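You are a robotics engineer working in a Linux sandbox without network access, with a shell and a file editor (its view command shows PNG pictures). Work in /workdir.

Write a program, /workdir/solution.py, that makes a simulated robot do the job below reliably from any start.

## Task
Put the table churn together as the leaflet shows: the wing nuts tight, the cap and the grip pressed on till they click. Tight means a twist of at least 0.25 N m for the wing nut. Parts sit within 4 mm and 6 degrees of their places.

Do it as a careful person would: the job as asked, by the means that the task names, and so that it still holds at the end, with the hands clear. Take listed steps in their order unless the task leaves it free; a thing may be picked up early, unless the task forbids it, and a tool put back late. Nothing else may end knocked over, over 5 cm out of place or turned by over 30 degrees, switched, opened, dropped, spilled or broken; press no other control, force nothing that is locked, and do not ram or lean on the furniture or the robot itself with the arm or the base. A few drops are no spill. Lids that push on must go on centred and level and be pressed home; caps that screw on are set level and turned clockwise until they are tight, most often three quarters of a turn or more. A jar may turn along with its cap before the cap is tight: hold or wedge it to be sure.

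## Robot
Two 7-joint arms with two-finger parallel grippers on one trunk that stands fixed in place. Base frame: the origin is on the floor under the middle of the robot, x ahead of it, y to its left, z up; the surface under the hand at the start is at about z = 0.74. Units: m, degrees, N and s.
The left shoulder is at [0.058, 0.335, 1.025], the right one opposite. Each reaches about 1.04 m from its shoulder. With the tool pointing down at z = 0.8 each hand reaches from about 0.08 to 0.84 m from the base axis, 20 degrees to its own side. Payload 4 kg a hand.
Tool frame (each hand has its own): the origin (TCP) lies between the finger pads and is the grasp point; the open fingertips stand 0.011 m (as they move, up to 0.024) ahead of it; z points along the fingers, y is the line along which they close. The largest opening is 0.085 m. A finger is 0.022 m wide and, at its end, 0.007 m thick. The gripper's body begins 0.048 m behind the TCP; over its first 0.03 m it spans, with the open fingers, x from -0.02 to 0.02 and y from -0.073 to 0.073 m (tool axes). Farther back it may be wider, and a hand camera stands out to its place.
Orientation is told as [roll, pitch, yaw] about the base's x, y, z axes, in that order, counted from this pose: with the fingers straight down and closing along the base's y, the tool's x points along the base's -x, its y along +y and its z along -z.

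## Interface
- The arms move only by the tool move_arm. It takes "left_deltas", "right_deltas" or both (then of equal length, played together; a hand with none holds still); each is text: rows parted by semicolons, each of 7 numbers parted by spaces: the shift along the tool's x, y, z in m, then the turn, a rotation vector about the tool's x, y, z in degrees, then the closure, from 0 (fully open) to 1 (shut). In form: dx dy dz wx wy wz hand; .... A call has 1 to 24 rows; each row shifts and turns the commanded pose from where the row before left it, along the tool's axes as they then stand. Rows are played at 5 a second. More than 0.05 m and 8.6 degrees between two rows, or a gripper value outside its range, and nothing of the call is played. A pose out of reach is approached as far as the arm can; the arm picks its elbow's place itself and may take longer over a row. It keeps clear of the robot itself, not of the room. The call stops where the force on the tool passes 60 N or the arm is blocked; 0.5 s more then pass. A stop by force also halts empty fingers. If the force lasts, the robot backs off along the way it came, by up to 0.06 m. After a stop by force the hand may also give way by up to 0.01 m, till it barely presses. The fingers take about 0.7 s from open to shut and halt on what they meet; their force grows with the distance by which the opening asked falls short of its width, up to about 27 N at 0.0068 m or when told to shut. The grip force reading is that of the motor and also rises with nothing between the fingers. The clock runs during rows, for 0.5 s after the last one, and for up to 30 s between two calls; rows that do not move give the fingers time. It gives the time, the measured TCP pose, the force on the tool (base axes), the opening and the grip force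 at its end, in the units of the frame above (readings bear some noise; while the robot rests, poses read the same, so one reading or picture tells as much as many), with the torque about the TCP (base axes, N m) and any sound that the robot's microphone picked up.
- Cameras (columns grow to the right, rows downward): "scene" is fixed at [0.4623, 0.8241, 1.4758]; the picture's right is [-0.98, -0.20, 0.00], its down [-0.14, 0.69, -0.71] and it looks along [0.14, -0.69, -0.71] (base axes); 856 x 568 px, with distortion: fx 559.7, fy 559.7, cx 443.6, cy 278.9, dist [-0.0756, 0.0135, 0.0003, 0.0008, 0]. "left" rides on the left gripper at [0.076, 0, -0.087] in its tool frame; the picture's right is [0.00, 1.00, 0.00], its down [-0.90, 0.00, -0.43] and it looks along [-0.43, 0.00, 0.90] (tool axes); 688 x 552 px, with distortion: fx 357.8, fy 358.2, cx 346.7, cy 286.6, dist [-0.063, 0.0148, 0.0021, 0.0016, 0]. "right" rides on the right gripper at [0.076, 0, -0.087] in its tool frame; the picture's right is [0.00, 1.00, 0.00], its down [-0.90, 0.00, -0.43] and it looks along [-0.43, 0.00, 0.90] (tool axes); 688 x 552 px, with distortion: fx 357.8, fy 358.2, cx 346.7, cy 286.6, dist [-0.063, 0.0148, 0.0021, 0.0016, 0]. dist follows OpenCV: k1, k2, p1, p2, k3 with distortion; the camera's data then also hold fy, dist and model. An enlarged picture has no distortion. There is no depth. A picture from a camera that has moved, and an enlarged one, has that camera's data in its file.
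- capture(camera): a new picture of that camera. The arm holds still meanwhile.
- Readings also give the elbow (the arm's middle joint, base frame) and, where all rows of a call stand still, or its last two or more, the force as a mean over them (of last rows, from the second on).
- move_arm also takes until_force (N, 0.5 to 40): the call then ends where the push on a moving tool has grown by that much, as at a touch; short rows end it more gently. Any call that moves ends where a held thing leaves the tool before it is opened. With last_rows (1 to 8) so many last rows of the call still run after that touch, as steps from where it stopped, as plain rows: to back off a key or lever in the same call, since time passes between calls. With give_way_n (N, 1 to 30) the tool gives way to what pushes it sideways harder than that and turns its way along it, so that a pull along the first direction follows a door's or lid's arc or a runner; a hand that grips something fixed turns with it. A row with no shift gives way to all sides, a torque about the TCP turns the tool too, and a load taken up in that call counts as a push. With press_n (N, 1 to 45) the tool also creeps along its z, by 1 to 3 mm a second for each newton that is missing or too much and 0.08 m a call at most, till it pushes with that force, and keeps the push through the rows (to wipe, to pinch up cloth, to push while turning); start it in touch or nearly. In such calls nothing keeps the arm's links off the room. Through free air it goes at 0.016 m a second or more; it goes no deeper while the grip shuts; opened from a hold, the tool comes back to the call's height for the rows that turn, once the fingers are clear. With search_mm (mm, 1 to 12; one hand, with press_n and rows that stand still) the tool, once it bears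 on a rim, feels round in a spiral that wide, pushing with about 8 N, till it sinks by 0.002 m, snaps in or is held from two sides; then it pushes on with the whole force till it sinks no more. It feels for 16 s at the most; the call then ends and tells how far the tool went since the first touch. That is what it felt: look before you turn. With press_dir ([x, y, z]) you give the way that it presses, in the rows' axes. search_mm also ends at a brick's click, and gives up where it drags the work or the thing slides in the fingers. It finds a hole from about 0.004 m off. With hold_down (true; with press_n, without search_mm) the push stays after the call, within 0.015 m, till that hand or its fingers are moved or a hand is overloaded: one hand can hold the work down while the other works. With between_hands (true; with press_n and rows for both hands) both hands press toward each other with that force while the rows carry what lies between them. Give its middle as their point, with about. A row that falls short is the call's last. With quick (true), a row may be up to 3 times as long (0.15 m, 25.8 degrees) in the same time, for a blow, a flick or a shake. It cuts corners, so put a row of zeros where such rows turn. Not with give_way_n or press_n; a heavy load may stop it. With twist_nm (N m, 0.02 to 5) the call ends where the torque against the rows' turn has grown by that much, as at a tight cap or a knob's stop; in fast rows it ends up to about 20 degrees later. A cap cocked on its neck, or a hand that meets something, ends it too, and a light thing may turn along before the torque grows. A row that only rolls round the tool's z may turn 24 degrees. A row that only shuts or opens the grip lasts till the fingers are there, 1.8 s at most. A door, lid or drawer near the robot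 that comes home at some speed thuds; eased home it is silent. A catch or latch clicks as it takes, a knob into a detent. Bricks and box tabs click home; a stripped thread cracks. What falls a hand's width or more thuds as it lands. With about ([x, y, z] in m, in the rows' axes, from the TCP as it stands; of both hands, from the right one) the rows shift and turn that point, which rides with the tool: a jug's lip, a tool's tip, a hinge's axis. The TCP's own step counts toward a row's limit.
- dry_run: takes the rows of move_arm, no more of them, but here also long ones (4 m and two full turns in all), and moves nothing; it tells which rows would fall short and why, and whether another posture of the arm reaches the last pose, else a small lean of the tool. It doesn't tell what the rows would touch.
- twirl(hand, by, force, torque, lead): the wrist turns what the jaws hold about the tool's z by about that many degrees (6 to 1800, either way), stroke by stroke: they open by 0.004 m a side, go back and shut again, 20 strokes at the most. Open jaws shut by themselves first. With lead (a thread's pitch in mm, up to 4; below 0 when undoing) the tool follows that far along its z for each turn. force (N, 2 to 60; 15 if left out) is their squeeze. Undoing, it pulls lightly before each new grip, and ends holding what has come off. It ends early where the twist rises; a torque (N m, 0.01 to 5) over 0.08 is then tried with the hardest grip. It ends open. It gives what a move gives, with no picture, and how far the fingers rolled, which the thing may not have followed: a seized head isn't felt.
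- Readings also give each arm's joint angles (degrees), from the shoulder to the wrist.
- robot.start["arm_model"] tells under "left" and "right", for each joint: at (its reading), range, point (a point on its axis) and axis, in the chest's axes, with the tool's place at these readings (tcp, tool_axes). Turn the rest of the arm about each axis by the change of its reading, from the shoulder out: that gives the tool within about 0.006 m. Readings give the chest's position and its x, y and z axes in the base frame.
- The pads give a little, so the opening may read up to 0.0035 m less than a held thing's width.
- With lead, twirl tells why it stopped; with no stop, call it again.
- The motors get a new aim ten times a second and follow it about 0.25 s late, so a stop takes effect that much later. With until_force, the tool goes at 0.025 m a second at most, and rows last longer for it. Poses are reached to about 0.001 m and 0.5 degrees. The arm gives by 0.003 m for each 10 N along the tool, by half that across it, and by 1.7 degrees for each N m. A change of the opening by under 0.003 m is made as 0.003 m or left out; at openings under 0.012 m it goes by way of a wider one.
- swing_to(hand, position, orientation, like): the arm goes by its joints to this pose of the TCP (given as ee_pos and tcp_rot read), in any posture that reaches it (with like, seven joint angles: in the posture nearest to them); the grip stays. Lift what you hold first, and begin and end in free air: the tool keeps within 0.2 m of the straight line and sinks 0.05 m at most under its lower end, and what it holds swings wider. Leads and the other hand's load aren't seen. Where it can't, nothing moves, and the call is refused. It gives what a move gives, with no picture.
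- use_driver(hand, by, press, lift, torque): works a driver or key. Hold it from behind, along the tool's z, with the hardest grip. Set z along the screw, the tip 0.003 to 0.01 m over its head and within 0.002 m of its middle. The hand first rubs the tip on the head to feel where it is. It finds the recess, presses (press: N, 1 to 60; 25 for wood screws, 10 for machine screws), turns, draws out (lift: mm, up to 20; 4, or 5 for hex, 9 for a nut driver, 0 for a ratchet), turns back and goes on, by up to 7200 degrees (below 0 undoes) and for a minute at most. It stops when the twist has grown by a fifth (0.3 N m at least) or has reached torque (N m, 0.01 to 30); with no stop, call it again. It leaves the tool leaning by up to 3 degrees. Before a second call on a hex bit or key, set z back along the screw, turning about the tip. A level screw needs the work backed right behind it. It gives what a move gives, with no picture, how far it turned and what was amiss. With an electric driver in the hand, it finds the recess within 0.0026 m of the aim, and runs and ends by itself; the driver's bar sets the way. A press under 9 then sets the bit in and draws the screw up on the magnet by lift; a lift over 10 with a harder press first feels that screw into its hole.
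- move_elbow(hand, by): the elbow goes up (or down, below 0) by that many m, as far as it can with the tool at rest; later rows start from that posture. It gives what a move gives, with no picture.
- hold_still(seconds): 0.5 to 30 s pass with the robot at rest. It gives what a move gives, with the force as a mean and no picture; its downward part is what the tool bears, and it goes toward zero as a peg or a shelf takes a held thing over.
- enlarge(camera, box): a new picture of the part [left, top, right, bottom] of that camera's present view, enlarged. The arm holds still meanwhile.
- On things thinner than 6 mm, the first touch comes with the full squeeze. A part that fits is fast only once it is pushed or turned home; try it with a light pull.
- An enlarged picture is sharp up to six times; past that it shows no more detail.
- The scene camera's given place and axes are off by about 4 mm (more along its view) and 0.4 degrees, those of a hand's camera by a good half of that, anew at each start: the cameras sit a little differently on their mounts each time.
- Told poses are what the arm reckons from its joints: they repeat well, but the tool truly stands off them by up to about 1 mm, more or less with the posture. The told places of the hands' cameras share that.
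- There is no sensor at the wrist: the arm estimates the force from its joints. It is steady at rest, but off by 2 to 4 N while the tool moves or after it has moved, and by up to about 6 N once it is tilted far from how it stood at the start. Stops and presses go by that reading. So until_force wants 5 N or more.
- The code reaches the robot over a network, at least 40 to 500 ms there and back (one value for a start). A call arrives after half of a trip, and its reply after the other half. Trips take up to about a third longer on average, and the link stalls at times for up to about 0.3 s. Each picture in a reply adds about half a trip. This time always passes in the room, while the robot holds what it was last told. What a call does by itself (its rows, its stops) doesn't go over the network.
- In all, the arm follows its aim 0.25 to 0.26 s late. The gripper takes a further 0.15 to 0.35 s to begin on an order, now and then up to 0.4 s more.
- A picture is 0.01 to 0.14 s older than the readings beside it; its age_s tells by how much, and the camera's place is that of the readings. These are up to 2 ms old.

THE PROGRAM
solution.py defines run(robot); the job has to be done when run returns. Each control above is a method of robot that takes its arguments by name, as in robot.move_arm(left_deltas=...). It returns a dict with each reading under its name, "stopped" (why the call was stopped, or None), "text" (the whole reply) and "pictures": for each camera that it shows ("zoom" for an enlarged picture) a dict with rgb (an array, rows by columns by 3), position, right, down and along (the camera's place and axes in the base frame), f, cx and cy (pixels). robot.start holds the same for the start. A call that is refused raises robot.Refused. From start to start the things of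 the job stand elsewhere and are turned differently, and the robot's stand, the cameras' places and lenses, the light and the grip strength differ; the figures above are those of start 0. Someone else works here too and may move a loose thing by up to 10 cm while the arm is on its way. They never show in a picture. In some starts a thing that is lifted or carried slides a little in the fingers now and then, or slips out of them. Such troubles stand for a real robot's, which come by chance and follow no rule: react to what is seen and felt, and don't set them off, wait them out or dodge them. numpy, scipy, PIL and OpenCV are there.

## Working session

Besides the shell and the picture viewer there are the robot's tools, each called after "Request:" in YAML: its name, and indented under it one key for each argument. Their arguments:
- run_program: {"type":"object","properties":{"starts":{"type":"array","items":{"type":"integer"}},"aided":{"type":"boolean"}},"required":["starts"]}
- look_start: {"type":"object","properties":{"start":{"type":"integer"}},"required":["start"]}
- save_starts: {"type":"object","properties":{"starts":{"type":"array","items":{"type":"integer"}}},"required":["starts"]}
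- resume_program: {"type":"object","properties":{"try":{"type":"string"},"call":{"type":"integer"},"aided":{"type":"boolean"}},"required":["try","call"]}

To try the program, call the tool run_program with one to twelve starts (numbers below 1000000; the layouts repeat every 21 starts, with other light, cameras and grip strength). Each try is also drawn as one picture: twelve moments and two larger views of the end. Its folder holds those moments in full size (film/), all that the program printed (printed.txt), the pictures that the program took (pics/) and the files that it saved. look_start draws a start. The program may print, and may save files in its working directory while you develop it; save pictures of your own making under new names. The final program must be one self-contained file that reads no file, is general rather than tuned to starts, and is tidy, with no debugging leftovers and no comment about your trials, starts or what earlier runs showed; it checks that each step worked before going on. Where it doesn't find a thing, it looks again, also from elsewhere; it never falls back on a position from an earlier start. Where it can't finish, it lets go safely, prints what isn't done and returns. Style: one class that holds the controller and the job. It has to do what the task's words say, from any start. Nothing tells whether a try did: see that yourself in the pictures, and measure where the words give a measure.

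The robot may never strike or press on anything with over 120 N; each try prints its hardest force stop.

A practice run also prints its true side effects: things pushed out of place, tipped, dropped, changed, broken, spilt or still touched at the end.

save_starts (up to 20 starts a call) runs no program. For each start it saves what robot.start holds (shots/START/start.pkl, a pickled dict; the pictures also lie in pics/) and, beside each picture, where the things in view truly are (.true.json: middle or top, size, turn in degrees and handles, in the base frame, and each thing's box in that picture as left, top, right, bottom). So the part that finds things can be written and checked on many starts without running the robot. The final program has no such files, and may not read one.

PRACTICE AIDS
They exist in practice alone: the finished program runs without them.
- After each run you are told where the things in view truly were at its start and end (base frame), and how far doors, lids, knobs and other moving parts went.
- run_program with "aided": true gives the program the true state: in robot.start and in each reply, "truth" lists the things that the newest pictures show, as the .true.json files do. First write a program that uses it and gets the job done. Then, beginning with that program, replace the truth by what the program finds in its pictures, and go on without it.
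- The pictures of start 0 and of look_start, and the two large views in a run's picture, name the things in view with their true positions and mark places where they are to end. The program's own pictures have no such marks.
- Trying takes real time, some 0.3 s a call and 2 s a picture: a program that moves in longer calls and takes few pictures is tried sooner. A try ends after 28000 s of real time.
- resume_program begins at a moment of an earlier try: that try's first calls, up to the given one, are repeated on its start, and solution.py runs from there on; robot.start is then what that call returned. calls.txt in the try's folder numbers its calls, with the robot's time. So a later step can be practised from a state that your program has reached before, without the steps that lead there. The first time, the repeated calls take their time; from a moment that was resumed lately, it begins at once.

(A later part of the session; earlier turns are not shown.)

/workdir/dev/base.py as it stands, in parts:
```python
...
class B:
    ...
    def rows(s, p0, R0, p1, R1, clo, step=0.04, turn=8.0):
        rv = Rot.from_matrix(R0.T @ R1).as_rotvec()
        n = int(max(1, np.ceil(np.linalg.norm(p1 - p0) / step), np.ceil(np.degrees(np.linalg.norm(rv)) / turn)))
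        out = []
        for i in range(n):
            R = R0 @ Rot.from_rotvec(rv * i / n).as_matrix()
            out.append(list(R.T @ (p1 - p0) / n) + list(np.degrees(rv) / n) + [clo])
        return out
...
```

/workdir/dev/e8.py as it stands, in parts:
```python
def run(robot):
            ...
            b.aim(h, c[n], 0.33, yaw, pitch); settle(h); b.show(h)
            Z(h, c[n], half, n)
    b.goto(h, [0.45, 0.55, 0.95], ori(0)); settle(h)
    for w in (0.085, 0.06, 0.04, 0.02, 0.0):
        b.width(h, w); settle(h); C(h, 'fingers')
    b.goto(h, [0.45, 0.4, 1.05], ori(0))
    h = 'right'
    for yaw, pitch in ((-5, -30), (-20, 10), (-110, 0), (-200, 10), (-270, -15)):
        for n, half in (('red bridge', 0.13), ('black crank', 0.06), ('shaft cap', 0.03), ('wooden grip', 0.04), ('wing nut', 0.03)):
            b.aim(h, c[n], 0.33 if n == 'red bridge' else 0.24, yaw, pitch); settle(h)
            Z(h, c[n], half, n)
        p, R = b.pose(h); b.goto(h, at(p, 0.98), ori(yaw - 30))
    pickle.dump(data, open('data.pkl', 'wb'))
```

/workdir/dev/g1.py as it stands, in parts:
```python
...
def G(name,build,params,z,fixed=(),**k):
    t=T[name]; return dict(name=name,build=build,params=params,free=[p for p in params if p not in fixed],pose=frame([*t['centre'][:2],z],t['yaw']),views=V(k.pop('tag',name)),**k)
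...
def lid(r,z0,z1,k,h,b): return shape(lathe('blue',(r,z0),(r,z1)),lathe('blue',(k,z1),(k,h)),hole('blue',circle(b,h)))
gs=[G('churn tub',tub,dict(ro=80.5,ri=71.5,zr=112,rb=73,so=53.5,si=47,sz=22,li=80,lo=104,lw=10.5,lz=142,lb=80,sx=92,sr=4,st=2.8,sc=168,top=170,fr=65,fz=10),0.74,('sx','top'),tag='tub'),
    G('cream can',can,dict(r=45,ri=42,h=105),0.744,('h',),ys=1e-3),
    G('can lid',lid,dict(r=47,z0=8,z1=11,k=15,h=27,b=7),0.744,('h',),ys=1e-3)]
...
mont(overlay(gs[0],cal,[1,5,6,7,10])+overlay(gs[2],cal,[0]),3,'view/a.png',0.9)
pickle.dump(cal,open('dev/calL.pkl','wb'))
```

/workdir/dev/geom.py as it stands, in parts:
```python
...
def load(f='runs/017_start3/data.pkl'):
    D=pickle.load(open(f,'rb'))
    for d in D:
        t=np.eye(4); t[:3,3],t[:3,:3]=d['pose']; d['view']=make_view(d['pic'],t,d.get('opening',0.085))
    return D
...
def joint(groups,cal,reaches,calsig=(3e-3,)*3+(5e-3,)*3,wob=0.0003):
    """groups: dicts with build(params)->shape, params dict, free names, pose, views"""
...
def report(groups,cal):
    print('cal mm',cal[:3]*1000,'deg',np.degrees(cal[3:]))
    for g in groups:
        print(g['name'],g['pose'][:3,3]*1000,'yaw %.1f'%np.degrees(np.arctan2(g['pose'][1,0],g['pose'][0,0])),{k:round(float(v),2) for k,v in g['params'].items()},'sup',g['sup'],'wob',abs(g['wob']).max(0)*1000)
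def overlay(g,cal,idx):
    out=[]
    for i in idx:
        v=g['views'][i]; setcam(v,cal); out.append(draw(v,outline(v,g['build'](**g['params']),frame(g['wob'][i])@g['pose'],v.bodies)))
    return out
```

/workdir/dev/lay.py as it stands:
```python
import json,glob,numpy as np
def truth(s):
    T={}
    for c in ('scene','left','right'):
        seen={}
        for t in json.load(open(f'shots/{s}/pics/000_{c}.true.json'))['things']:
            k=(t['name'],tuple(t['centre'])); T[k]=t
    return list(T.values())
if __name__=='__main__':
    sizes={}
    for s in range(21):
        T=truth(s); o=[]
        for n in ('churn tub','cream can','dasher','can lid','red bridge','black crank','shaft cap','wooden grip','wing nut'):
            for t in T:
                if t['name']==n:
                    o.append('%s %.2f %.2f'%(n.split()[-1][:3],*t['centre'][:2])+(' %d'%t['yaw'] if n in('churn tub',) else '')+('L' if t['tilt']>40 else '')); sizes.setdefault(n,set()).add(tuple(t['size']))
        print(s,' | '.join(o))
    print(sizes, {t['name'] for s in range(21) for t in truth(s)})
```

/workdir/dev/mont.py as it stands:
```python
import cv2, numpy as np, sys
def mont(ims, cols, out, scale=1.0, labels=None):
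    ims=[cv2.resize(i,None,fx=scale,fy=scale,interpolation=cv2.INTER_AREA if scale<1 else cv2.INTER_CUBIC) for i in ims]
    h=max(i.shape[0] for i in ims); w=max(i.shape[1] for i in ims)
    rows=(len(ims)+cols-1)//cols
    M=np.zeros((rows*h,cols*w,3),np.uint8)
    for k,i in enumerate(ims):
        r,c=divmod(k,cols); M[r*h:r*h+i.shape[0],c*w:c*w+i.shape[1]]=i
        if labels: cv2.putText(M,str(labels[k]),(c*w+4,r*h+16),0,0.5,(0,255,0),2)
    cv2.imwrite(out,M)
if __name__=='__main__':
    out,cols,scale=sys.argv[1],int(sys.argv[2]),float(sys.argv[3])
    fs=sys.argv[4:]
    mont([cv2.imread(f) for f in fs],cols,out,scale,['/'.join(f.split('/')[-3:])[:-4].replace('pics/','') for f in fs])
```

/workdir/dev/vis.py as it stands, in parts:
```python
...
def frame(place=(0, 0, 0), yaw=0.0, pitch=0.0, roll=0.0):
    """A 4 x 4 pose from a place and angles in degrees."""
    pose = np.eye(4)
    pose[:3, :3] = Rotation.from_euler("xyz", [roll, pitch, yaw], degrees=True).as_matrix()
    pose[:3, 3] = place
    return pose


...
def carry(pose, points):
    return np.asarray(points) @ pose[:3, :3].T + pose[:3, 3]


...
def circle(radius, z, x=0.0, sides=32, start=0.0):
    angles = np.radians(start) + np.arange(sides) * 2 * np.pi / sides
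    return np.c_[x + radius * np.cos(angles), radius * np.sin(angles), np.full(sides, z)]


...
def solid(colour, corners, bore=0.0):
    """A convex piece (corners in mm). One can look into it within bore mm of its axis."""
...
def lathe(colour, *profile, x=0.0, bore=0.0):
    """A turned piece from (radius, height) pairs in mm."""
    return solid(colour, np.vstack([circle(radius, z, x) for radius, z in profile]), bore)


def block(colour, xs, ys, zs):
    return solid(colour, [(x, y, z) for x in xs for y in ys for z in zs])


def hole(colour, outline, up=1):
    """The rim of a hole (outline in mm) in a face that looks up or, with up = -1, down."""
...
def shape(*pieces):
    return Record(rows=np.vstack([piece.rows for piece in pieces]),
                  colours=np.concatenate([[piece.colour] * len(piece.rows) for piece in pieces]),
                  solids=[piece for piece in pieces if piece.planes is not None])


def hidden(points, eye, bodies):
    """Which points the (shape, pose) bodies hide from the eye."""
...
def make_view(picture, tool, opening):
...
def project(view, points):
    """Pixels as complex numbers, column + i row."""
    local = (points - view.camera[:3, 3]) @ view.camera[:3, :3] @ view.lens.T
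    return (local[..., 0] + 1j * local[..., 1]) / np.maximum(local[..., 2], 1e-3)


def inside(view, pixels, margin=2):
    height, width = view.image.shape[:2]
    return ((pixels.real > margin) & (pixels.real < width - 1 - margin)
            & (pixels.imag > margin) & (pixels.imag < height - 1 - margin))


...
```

View /workdir/view/a.png

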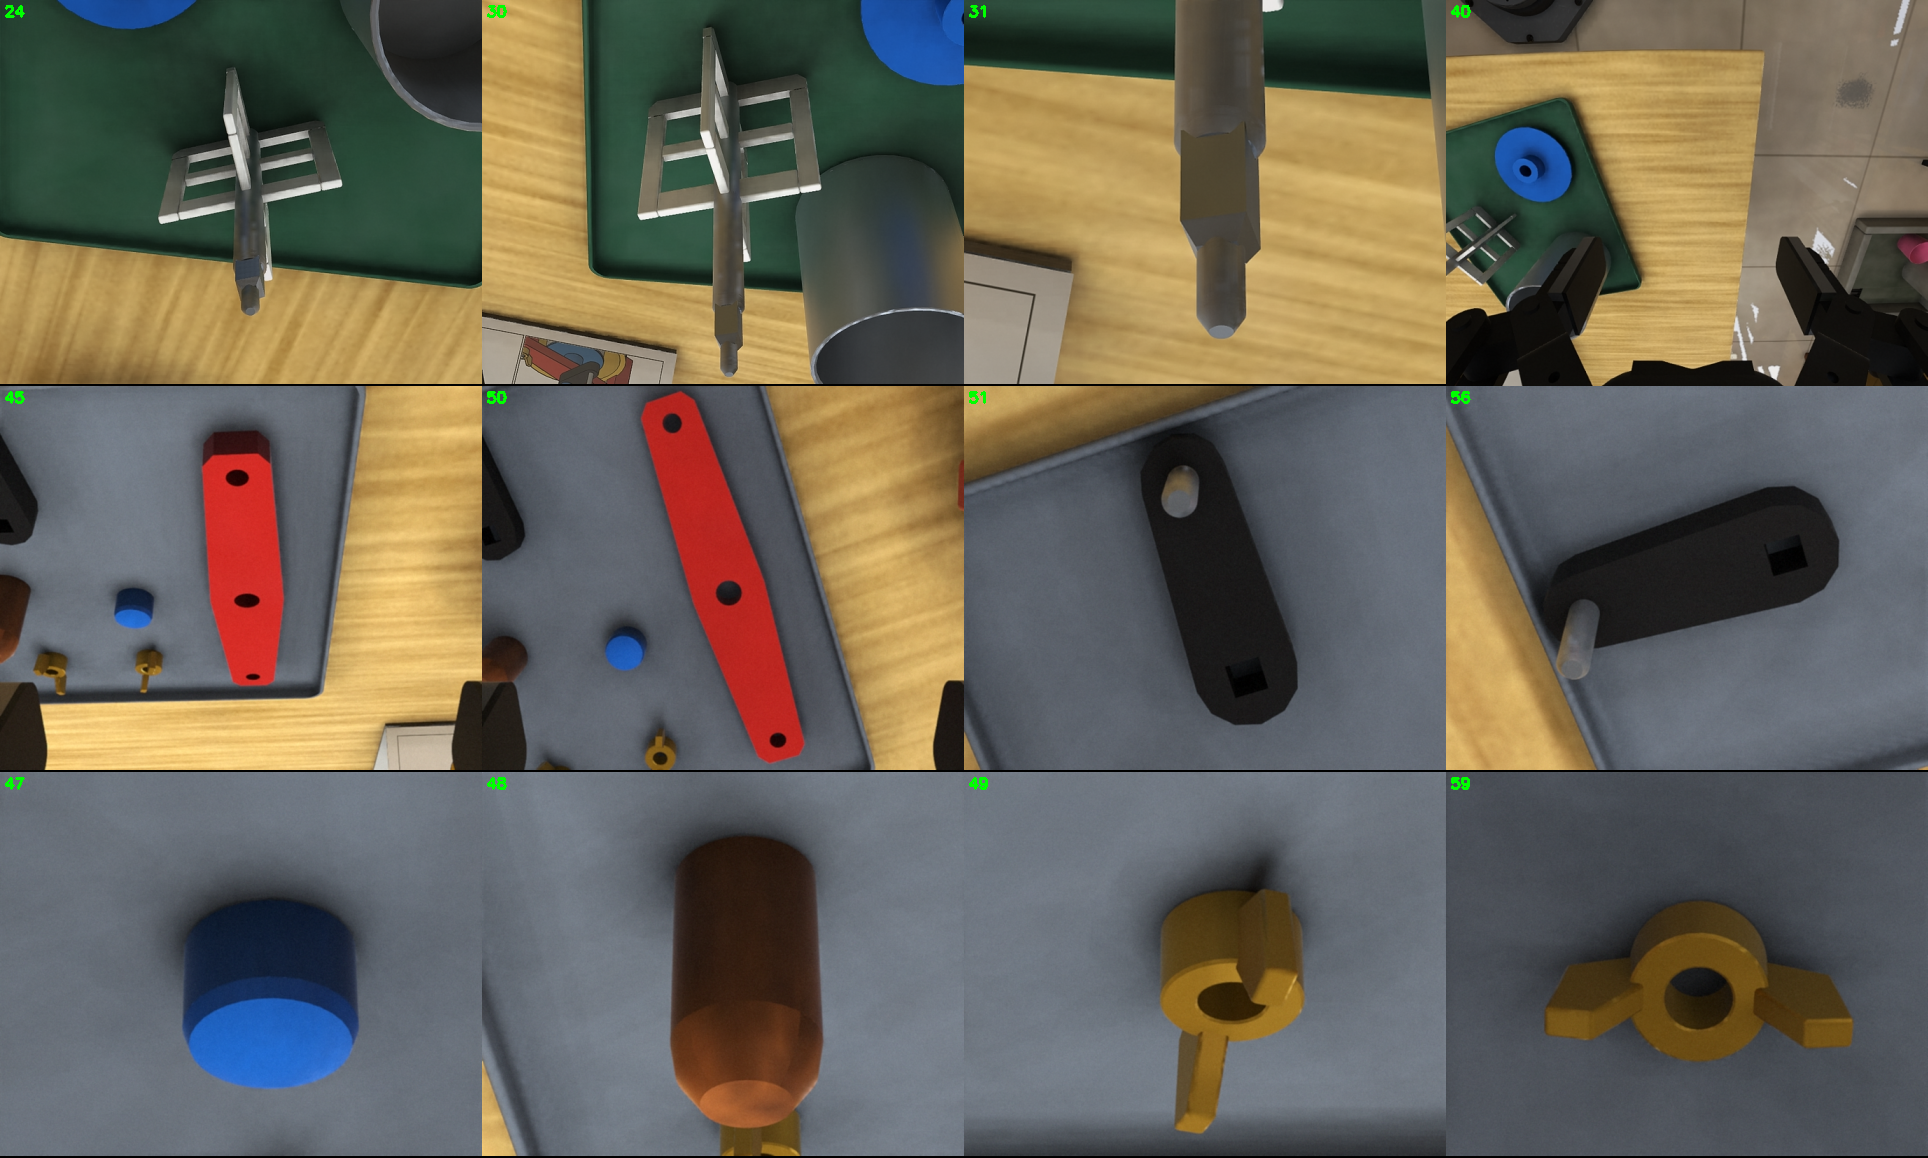

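```bash
cd /workdir; cat > dev/g2.py <<'E'
from geom import *
exec(open('dev/g1.py').read().split("gs=[")[0])
def dasher(R,t,p,b0,m0,m1,t0,t1,sr,sz,q,qz,qt,tr,tz,tt,h):
    P=[lathe('steel',(sr,0),(sr,sz)),solid('steel',np.vstack([circle(q*2**.5,sz,sides=4,start=45),circle(q*2**.5,qz,sides=4,start=45),circle(qt*2**.5,qz+2,sides=4,start=45)])),lathe('steel',(tr,qz+2),(tr,tz),(tt,h))]
    for flip in (lambda x,y,z:(x,y,z),lambda x,y,z:(y,x,z)):
        P+=[block('white',*flip((-R,R),(-t,t),z)) for z in ((0,b0),(m0,m1),(t0,t1))]
        P+=[block('white',*flip((s*p,s*R),(-t,t),(0,t1))) for s in (1,-1)]
    return shape(*P)
gs=[G('churn tub',tub,dict(ro=80.9,ri=71.8,zr=115,rb=71.5,so=53,si=46.3,sz=30,li=79,lo=102.5,lw=10.4,lz=142.5,lb=74,sx=92.7,sr=4,st=3,sc=167.6,top=170,fr=64,fz=14),0.74,('top',),tag='tub'),
    G('cream can',can,dict(r=44.9,ri=42,h=105),0.744,('h','r'),ys=1e-3),
    G('can lid',lid,dict(r=46.9,z0=8,z1=11,k=15,h=27,b=7),0.744,('h','r','z0'),ys=1e-3),
    G('dasher',dasher,dict(R=40,t=2,p=32,b0=10,m0=36,m1=44,t0=72,t1=80,sr=6,sz=134,q=4.5,qz=148,qt=3.5,tr=3,tz=162,tt=1.7,h=164),0.744,('h',))]
cal=np.r_[-2.2e-3,-1.2e-3,-1e-3,0,0,0]
cal=joint(gs,cal,[3,3,3,2,2,1.5,1,1,.7,.5,.5,.5]); report(gs,cal)
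mont(overlay(gs[3],cal,[0,2,6,1,3,7]),3,'view/a.png',0.9)
pickle.dump(cal,open('dev/calL.pkl','wb'))
def plate(c,out,h): return solid(c,[(x,y,z) for x,y in out for z in (0,h)])
def bridge(L,e,c,w,m,W,h,hx,hr,cr):
    return shape(plate('red',[(a*x,b*y) for x,y in ((L,e),(L-c,w),(m,W)) for a in (1,-1) for b in (1,-1)],h),hole('red',circle(cr,h)),*[hole('red',circle(hr,h,s*hx)) for s in (1,-1)])
def crank(R,r,px,h,q,pr,pz,pt,H):
    return shape(plate('black',np.vstack([circle(R,0,sides=12),circle(r,0,px,sides=12)])[:,:2],h),hole('black',circle(q*2**.5,h,sides=4,start=45)),lathe('steel',(pr,h),(pr,pz),(pt,H),x=px))
def cap(r,z,t,h): return shape(lathe('blue',(r,0),(r,z),(t,h)))
def grip(r,z,r2,z2,t,h): return shape(lathe('brown',(r,0),(r,z),(r2,z2),(t,h)))
def nut(r,h,b,t,x0,z0,x1,z1,x2,x3,H,z3):
    return shape(lathe('brass',(r,0),(r,h)),hole('brass',circle(b,h)),*[solid('brass',[(s*x,y,z) for x,z in ((x0,z0),(x1,z1),(x2,H),(x3,H),(x0,z3)) for y in (t,-t)]) for s in (1,-1)])
gs=[G('red bridge',bridge,dict(L=106,e=8,c=5,w=13,m=12,W=20,h=14,hx=92.7,hr=5,cr=7),0.744,('L',)),
    G('black crank',crank,dict(R=14,r=11,px=55,h=15,q=5,pr=3.5,pz=43,pt=2.3,H=45),0.744,('H',)),
    G('shaft cap',cap,dict(r=11,z=14,t=10,h=17),0.744,(),ys=1e-3),
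    G('wooden grip',grip,dict(r=12.3,z=32,r2=11,z2=40,t=7.5,h=46),0.744,('h',),ys=1e-3),
    G('wing nut',nut,dict(r=9,h=10,b=4.2,t=1.8,x0=7,z0=2,x1=17,z1=9,x2=19,x3=13,H=20,z3=10),0.744,('x0',))]
gs[1]['pose']=gs[1]['pose']@frame((-0.026,0,0))
fr=[g['free'] for g in gs]
for g in gs: g['free']=[]
cal=joint(gs[:1],np.zeros(6),[5,4,3,3,2,1,1]); cal=joint(gs,cal,[3,3,2,1,1]); 
for g,f in zip(gs,fr): g['free']=f
cal=joint(gs,cal,[2,2,2,1.5,1,1,.7,.5,.5,.5]); report(gs,cal)
pickle.dump(cal,open('dev/calR.pkl','wb'))
mont(overlay(gs[0],cal,[0])+overlay(gs[1],cal,[2])+overlay(gs[2],cal,[0])+overlay(gs[3],cal,[0])+overlay(gs[4],cal,[0,2]),3,'view/b.png',0.8)
E
time python3 dev/g2.py
```

```text
cal mm [-0.903 -0.816 -0.588] deg [-0.01  -0.102  0.092]
churn tub [565.673  15.61  740.   ] yaw 73.7 {'ro': 80.94, 'ri': 71.9, 'zr': 115.07, 'rb': 71.92, 'so': 52.95, 'si': 46.48, 'sz': 29.58, 'li': 79.17, 'lo': 102.41, 'lw': 10.36, 'lz': 142.58, 'lb': 73.85, 'sx': 92.85, 'sr': 4.0, 'st': 2.99, 'sc': 167.6, 'top': 170.0, 'fr': 64.16, 'fz': 13.79} sup [0.91, 0.87, 0.78, 0.8, 0.85, 0.86, 0.7, 0.73, 0.93, 0.87, 0.66, 0.78, 0.92, 0.88, 0.77, 0.82, 0.86, 0.85, 0.71, 0.65, 0.91, 0.88, 0.64, 0.68] wob [0.383 0.379 0.199]
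cream can [605.488 390.018 744.   ] yaw -76.9 {'r': 44.9, 'ri': 41.9, 'h': 105.0} sup [0.77, 0.97, 0.81, 0.73] wob [0.208 0.555 0.131]
can lid [463.522 360.291 744.   ] yaw -77.0 {'r': 46.9, 'z0': 8.0, 'z1': 10.86, 'k': 14.89, 'h': 27.0, 'b': 6.93} sup [0.81, 0.82, 0.96, 0.8] wob [0.088 0.22  0.107]
dasher [553.932 280.463 744.   ] yaw -56.9 {'R': 39.75, 't': 1.87, 'p': 30.79, 'b0': 12.67, 'm0': 36.64, 'm1': 43.77, 't0': 68.6, 't1': 79.76, 'sr': 6.02, 'sz': 133.88, 'q': 4.2, 'qz': 147.16, 'qt': 4.25, 'tr': 3.05, 'tz': 161.51, 'tt': 1.52, 'h': 164.0} sup [0.77, 0.72, 0.81, 0.72, 0.79, 0.67, 0.79, 0.53] wob [0.144 0.189 0.248]
cal mm [ 0.044 -1.909 -2.515] deg [-0.032  0.228 -0.169]
red bridge [ 559.734 -193.474  744.   ] yaw -2.0 {'L': 106.0, 'e': 9.08, 'c': 6.0, 'w': 14.09, 'm': 7.27, 'W': 19.71, 'h': 13.74, 'hx': 93.01, 'hr': 4.74, 'cr': 6.94} sup [0.9, 0.99, 0.98, 0.99, 0.98] wob [0.207 0.306 0.426]
black crank [ 486.737 -300.451  744.   ] yaw 177.6 {'R': 14.0, 'r': 11.03, 'px': 55.0, 'h': 14.9, 'q': 4.64, 'pr': 4.07, 'pz': 42.78, 'pt': 2.53, 'H': 45.0} sup [0.79, 0.82, 0.84, 0.83, 0.86] wob [0.34  0.208 0.444]
shaft cap [ 572.369 -259.773  744.   ] yaw 26.0 {'r': 11.03, 'z': 11.96, 't': 10.16, 'h': 14.7} sup [0.8, 0.85, 0.9, 0.88, 0.81] wob [0.278 0.432 0.372]
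wooden grip [ 554.827 -329.06   744.   ] yaw -92.0 {'r': 12.46, 'z': 34.45, 'r2': 11.54, 'z2': 40.46, 't': 7.51, 'h': 46.0} sup [0.77, 0.7, 0.69, 0.73, 0.75] wob [0.194 0.483 0.669]
wing nut [ 642.307 -266.653  744.   ] yaw -22.0 {'r': 9.05, 'h': 10.43, 'b': 4.37, 't': 1.96, 'x0': 7.0, 'z0': 2.22, 'x1': 16.47, 'z1': 5.94, 'x2': 18.86, 'x3': 12.89, 'H': 18.99, 'z3': 10.49} sup [0.7, 0.89, 0.88, 0.83, 0.79] wob [0.321 0.564 0.317]
real	0m38.611s
user	0m55.156s
sys	0m0.695s
```

View /workdir/view/a.png

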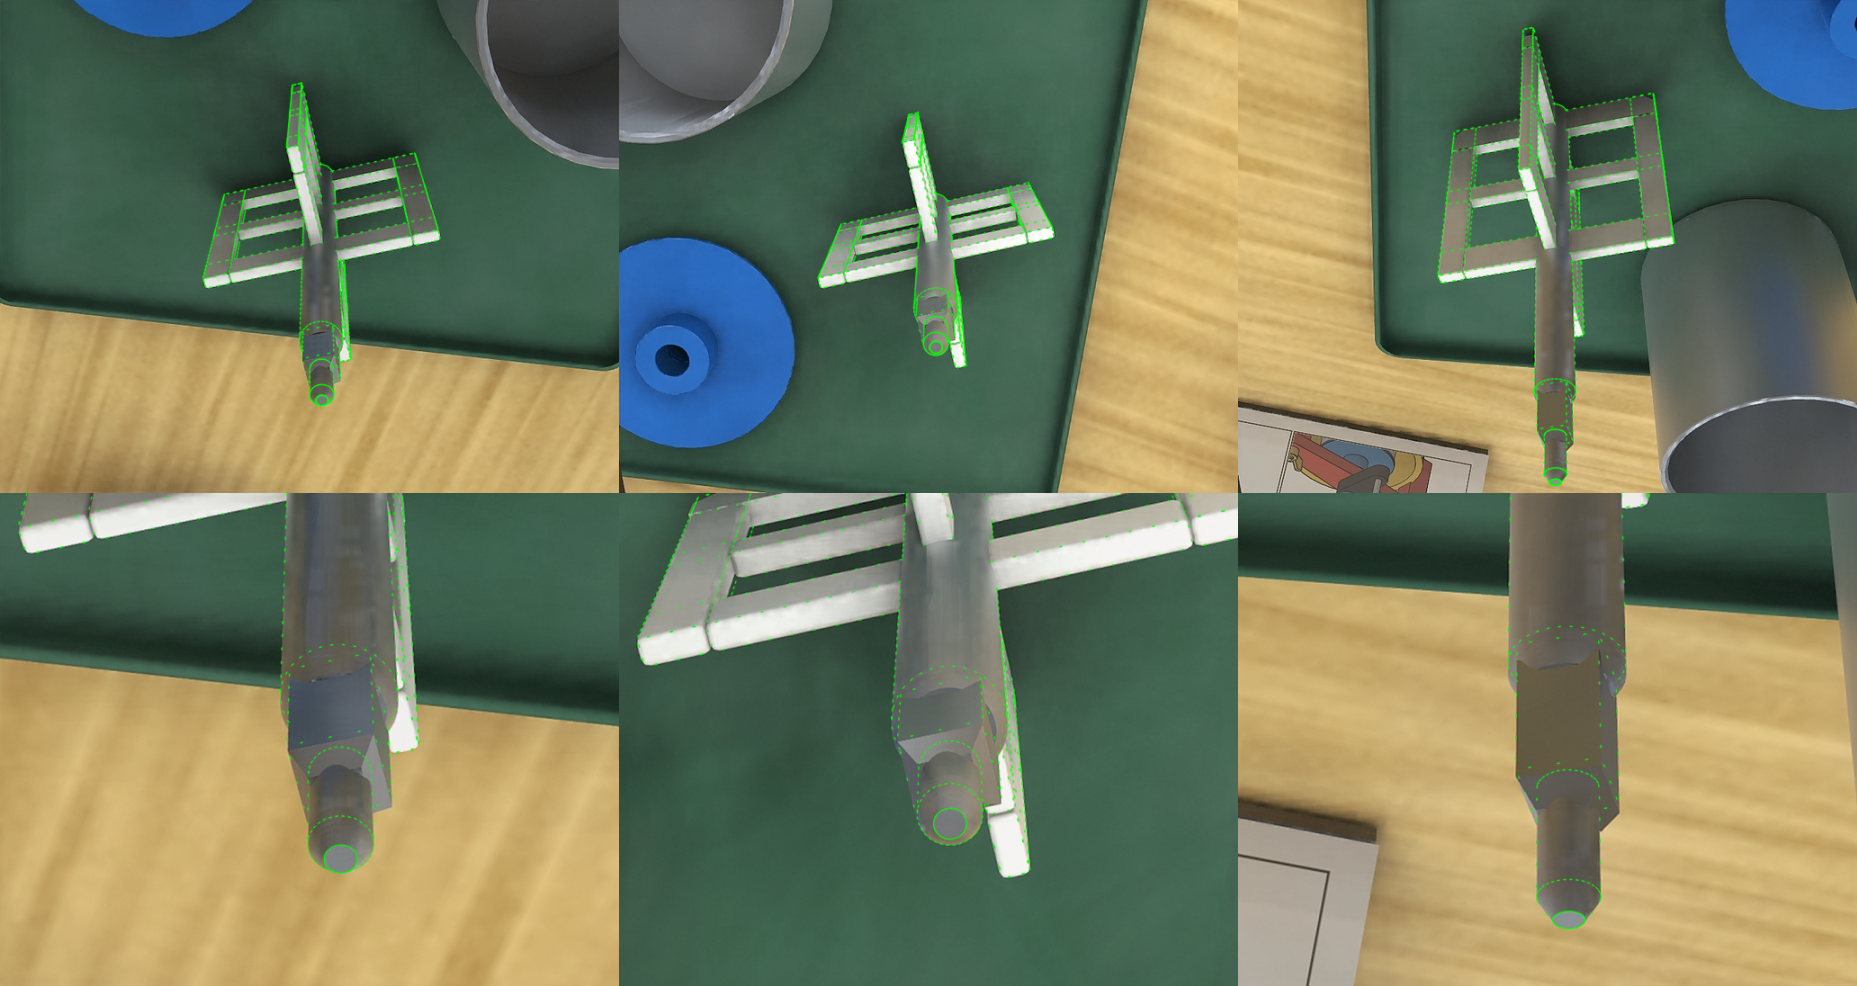

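View /workdir/view/b.png

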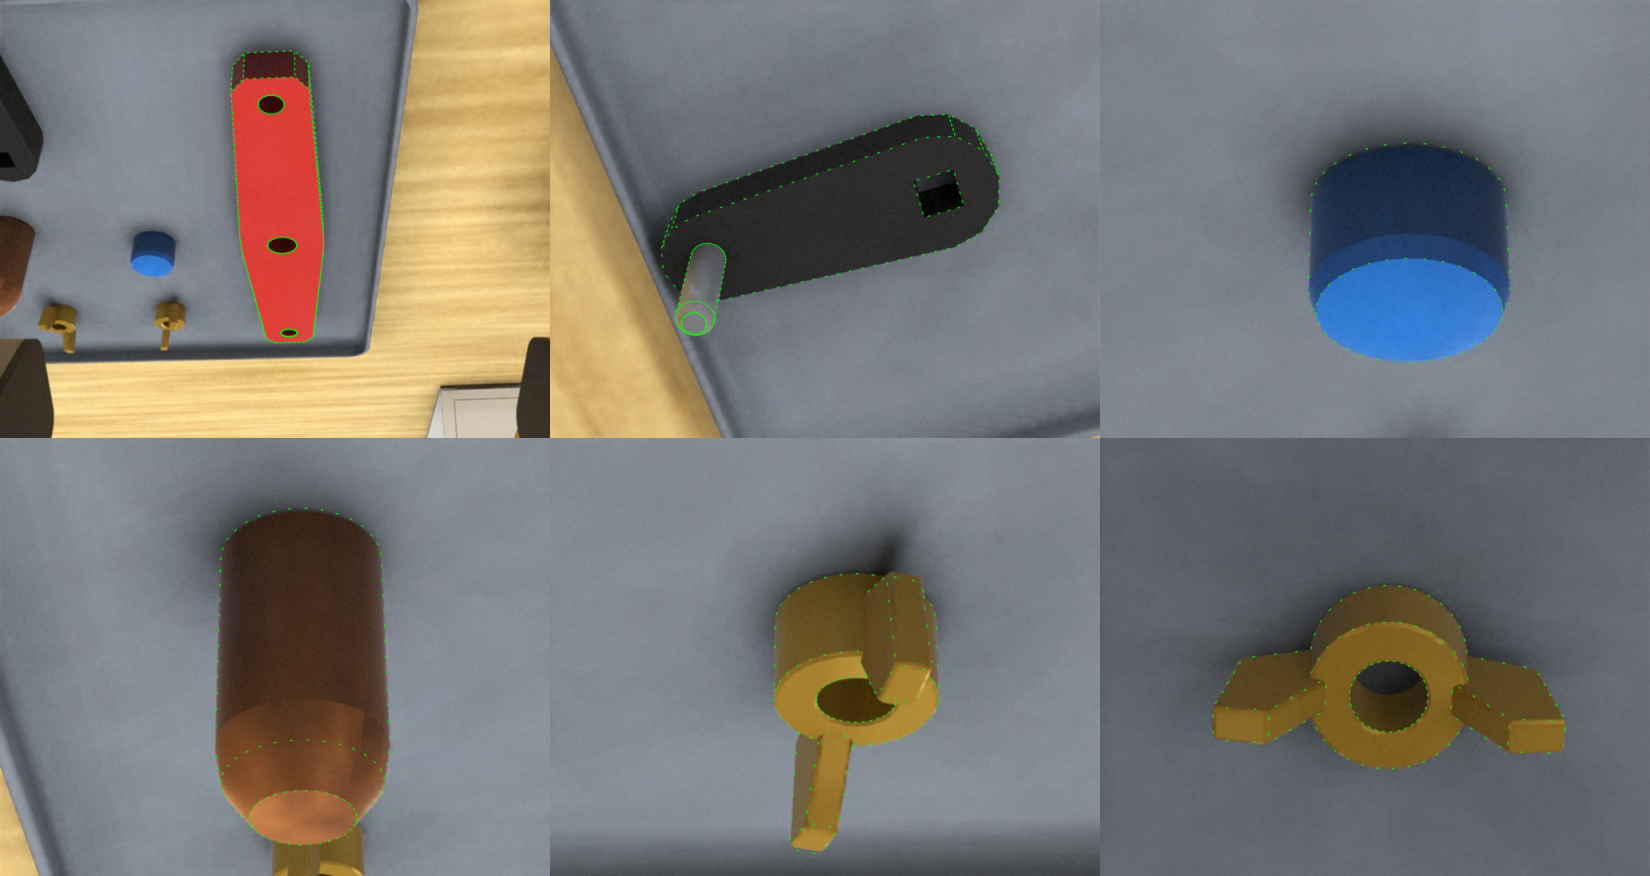

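```bash
cd /workdir
cat > dev/parts.py <<'E'


def plate(colour, corners, height):
    return solid(colour, [(x, y, z) for x, y, *_ in corners for z in (0, height)])


def square(half, z):
    return circle(half * 2 ** 0.5, z, sides=4, start=45)


def vanes(xs, zs):
    return [block("steel", xs, (-1.9, 1.9), zs), block("steel", (-1.9, 1.9), xs, zs)]


STUDS = [lathe("steel", (4, 142.5), (4, 167.6), (3, 170), x=x) for x in (93, -93)]
LUGS = [block("red", (side * 79.2, side * 102.4), (-10.4, 10.4), (74, 142.5)) for side in (1, -1)]
SHAFT = [lathe("steel", (6, 0), (6, 134)),
         solid("steel", np.vstack([square(4.3, 134), square(4.3, 148.5), square(3, 151)])),
         lathe("steel", (3, 151), (3, 161.5), (1.5, 164))]
SHAPES = {
    "tub": shape(lathe("yellow", (72, 0), (81, 115), bore=72), hole("yellow", circle(71.9, 115)),
                 lathe("steel", (53, 29.3), (53, 29.6), bore=46.5), hole("steel", circle(46.5, 29.6)), *LUGS, *STUDS),
    "can": shape(lathe("steel", (44.9, 0), (44.9, 105), bore=41.9), hole("steel", circle(41.9, 105))),
    "dasher": shape(*SHAFT, *vanes((-30.8, 30.8), (0, 12.7)), *vanes((-30.8, 30.8), (36.6, 43.8)),
                    *vanes((-30.8, 30.8), (68.6, 79.8)), *vanes((30.8, 39.8), (0, 79.8)),
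                    *vanes((-39.8, -30.8), (0, 79.8))),
    "lid": shape(lathe("blue", (40, 0), (41, 8)), lathe("blue", (46.9, 8), (46.9, 11)),
                 lathe("blue", (14.9, 11), (14.9, 27)), hole("blue", circle(6.9, 27))),
    "bridge": shape(plate("red", [(a * x, b * y) for x, y in ((106, 9), (100, 14), (7, 19.8))
                                  for a in (1, -1) for b in (1, -1)], 14),
                    *[hole("red", circle(radius, z, x), up) for radius, x in ((6.9, 0), (4.75, 93), (4.75, -93))
                      for z, up in ((14, 1), (0, -1))]),
    "nut": shape(lathe("brass", (9, 0), (9, 10.5)), hole("brass", circle(4.4, 10.5)), hole("brass", circle(4.4, 0), -1),
                 *[solid("brass", [(side * x, y, z) for y in (2, -2) for x, z in
                                   ((7, 2.2), (16.5, 6), (18.9, 19.3), (12.9, 19.3), (7, 10.5))]) for side in (1, -1)]),
    "crank": shape(plate("black", np.vstack([circle(14, 0, sides=12), circle(11, 0, 55, sides=12)]), 15),
                   hole("black", square(4.65, 15)), hole("black", square(4.65, 0), -1),
                   lathe("steel", (4, 15), (4, 42.8), (2.5, 45), x=55)),
    "cap": shape(lathe("blue", (11, 0), (11, 12), (10.2, 14.7), (5, 16))),
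    "grip": shape(lathe("brown", (12.5, 0), (12.5, 34.5), (11.5, 40.5), (7.5, 46))),
}
E
cat > dev/c1.py <<'E'
import sys,pickle; sys.path.insert(0,'dev')
exec(open('dev/vis.py').read()+open('dev/parts.py').read())
from lay import truth
np.set_printoptions(precision=2,suppress=True,linewidth=170)
NM={'churn tub':'tub','cream can':'can','dasher':'dasher','can lid':'lid','red bridge':'bridge','black crank':'crank','shaft cap':'cap','wooden grip':'grip','wing nut':'nut'}
def tpose(t):
    n=NM[t['name']]; c=np.array(t['centre'])
    P=SHAPES[n].rows[:,:3]; mid=(P.max(0)+P.min(0))/2
    if n=='grip' and t['tilt']>40: R=frame((0,0,0),t['yaw']-90,90)
    else: R=frame((0,0,0),t['yaw'])
    return frame(c)@R@frame(-mid)
def sview(s,h):
    st=pickle.load(open(f'shots/{s}/start.pkl','rb')); r=st[h+'_tcp_rot']
    return make_view(st['pictures'][h],frame(st[h+'_ee_pos'],r[2],r[1],r[0])@np.diag([-1.,1,-1,1]),0.085)
if __name__=='__main__':
  S={}
  for s in range(40):
    T=truth(s); B=[(SHAPES[NM[t['name']]],tpose(t)) for t in T if t['name'] in NM]
    for h in ('left','right'):
        v=sview(s,h); hsv=cv2.cvtColor(cv2.GaussianBlur(v.image,(0,0),0.8)/255,cv2.COLOR_RGB2HSV)
        def add(n,P,bodies):
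            px=project(v,P); k=inside(v,px,8)&~hidden(P,v.camera[:3,3],bodies+v.bodies)
            if k.sum()<0.7*len(P): return
            x=hsv[px.imag[k].round().astype(int),px.real[k].round().astype(int)]; x[:,0]=(x[:,0]+60)%360-60
            S.setdefault(n,[]).append(np.median(x,0))
        for t in T:
            n=NM.get(t['name'])
            if n:
                p=tpose(t); pts={'tub':circle(76,115.2),'can':circle(30,100),'dasher':np.array([[35,0,60],[0,35,60],[-35,0,60],[0,-35,60],[20,0,75],[0,20,75]]),'lid':circle(30,11.2),'bridge':circle(6,14.2,40),'crank':circle(5,15.2,25),'cap':circle(4,15),'grip':circle(4,28),'nut':circle(6.5,10.6)}[n]
                add(n,carry(p,pts/1000),[] )
                if n=='can': add('canside',carry(p,circle(20,25)/1000),[])
                if n=='tub': add('table',np.array(t['centre'])*[1,1,0]+[-0.115,0,0.74]+circle(15,0)/1000,[]); add('lug',carry(p,circle(6,135,91)/1000),[])
            elif 'tray' in t['name']: add(t['name'],np.array(t['centre'])+circle(100,-3)/1000,[])
  for n,x in S.items():
    x=np.array(x); q=np.percentile(x,[0,5,50,95,100],axis=0); print('%-15s'%n,len(x),'H',q[:,0].round(),'S',q[:,1],'V',q[:,2])
E
python3 dev/c1.py
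```

```text
tub             42 H [42. 44. 50. 58. 60.] S [0.46 0.57 0.72 0.8  0.83] V [0.63 0.74 0.95 1.   1.  ]
table           72 H [34. 35. 38. 42. 49.] S [0.33 0.49 0.58 0.63 0.66] V [0.54 0.57 0.74 0.9  0.99]
lug             54 H [1. 2. 3. 4. 8.] S [0.67 0.75 0.82 0.85 0.86] V [0.48 0.54 0.67 0.86 0.92]
lid             40 H [212. 213. 215. 217. 217.] S [0.75 0.78 0.81 0.84 0.85] V [0.54 0.6  0.73 0.96 1.  ]
bridge          80 H [1. 2. 3. 4. 4.] S [0.76 0.8  0.83 0.85 0.87] V [0.66 0.69 0.86 1.   1.  ]
crank           45 H [-18.  -3.  26. 222. 258.] S [0.02 0.03 0.12 0.24 0.26] V [0.08 0.09 0.12 0.16 0.16]
nut             126 H [ 31.  35.  38.  42. 215.] S [0.2  0.37 0.68 0.77 0.82] V [0.31 0.34 0.48 0.66 0.71]
cap             63 H [209. 212. 215. 216. 218.] S [0.44 0.62 0.8  0.84 0.85] V [0.46 0.61 0.78 0.98 0.99]
grip            56 H [21. 21. 22. 24. 24.] S [0.69 0.71 0.75 0.78 0.79] V [0.28 0.33 0.49 0.65 0.88]
crank tray      55 H [  3.  31. 210. 234. 247.] S [0.01 0.02 0.08 0.18 0.22] V [0.34 0.35 0.46 0.57 0.62]
can             20 H [  8.  20. 131. 220. 230.] S [0.01 0.01 0.05 0.14 0.18] V [0.2  0.2  0.28 0.35 0.38]
canside         26 H [ 57.  69. 100. 166. 181.] S [0.1  0.11 0.13 0.18 0.25] V [0.24 0.28 0.32 0.42 0.45]
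dasher          33 H [37. 38. 45. 72. 92.] S [0.1  0.1  0.17 0.27 0.28] V [0.36 0.45 0.61 0.74 0.79]
cream can tray  33 H [124. 129. 140. 151. 156.] S [0.33 0.34 0.39 0.41 0.45] V [0.26 0.28 0.36 0.48 0.51]
```

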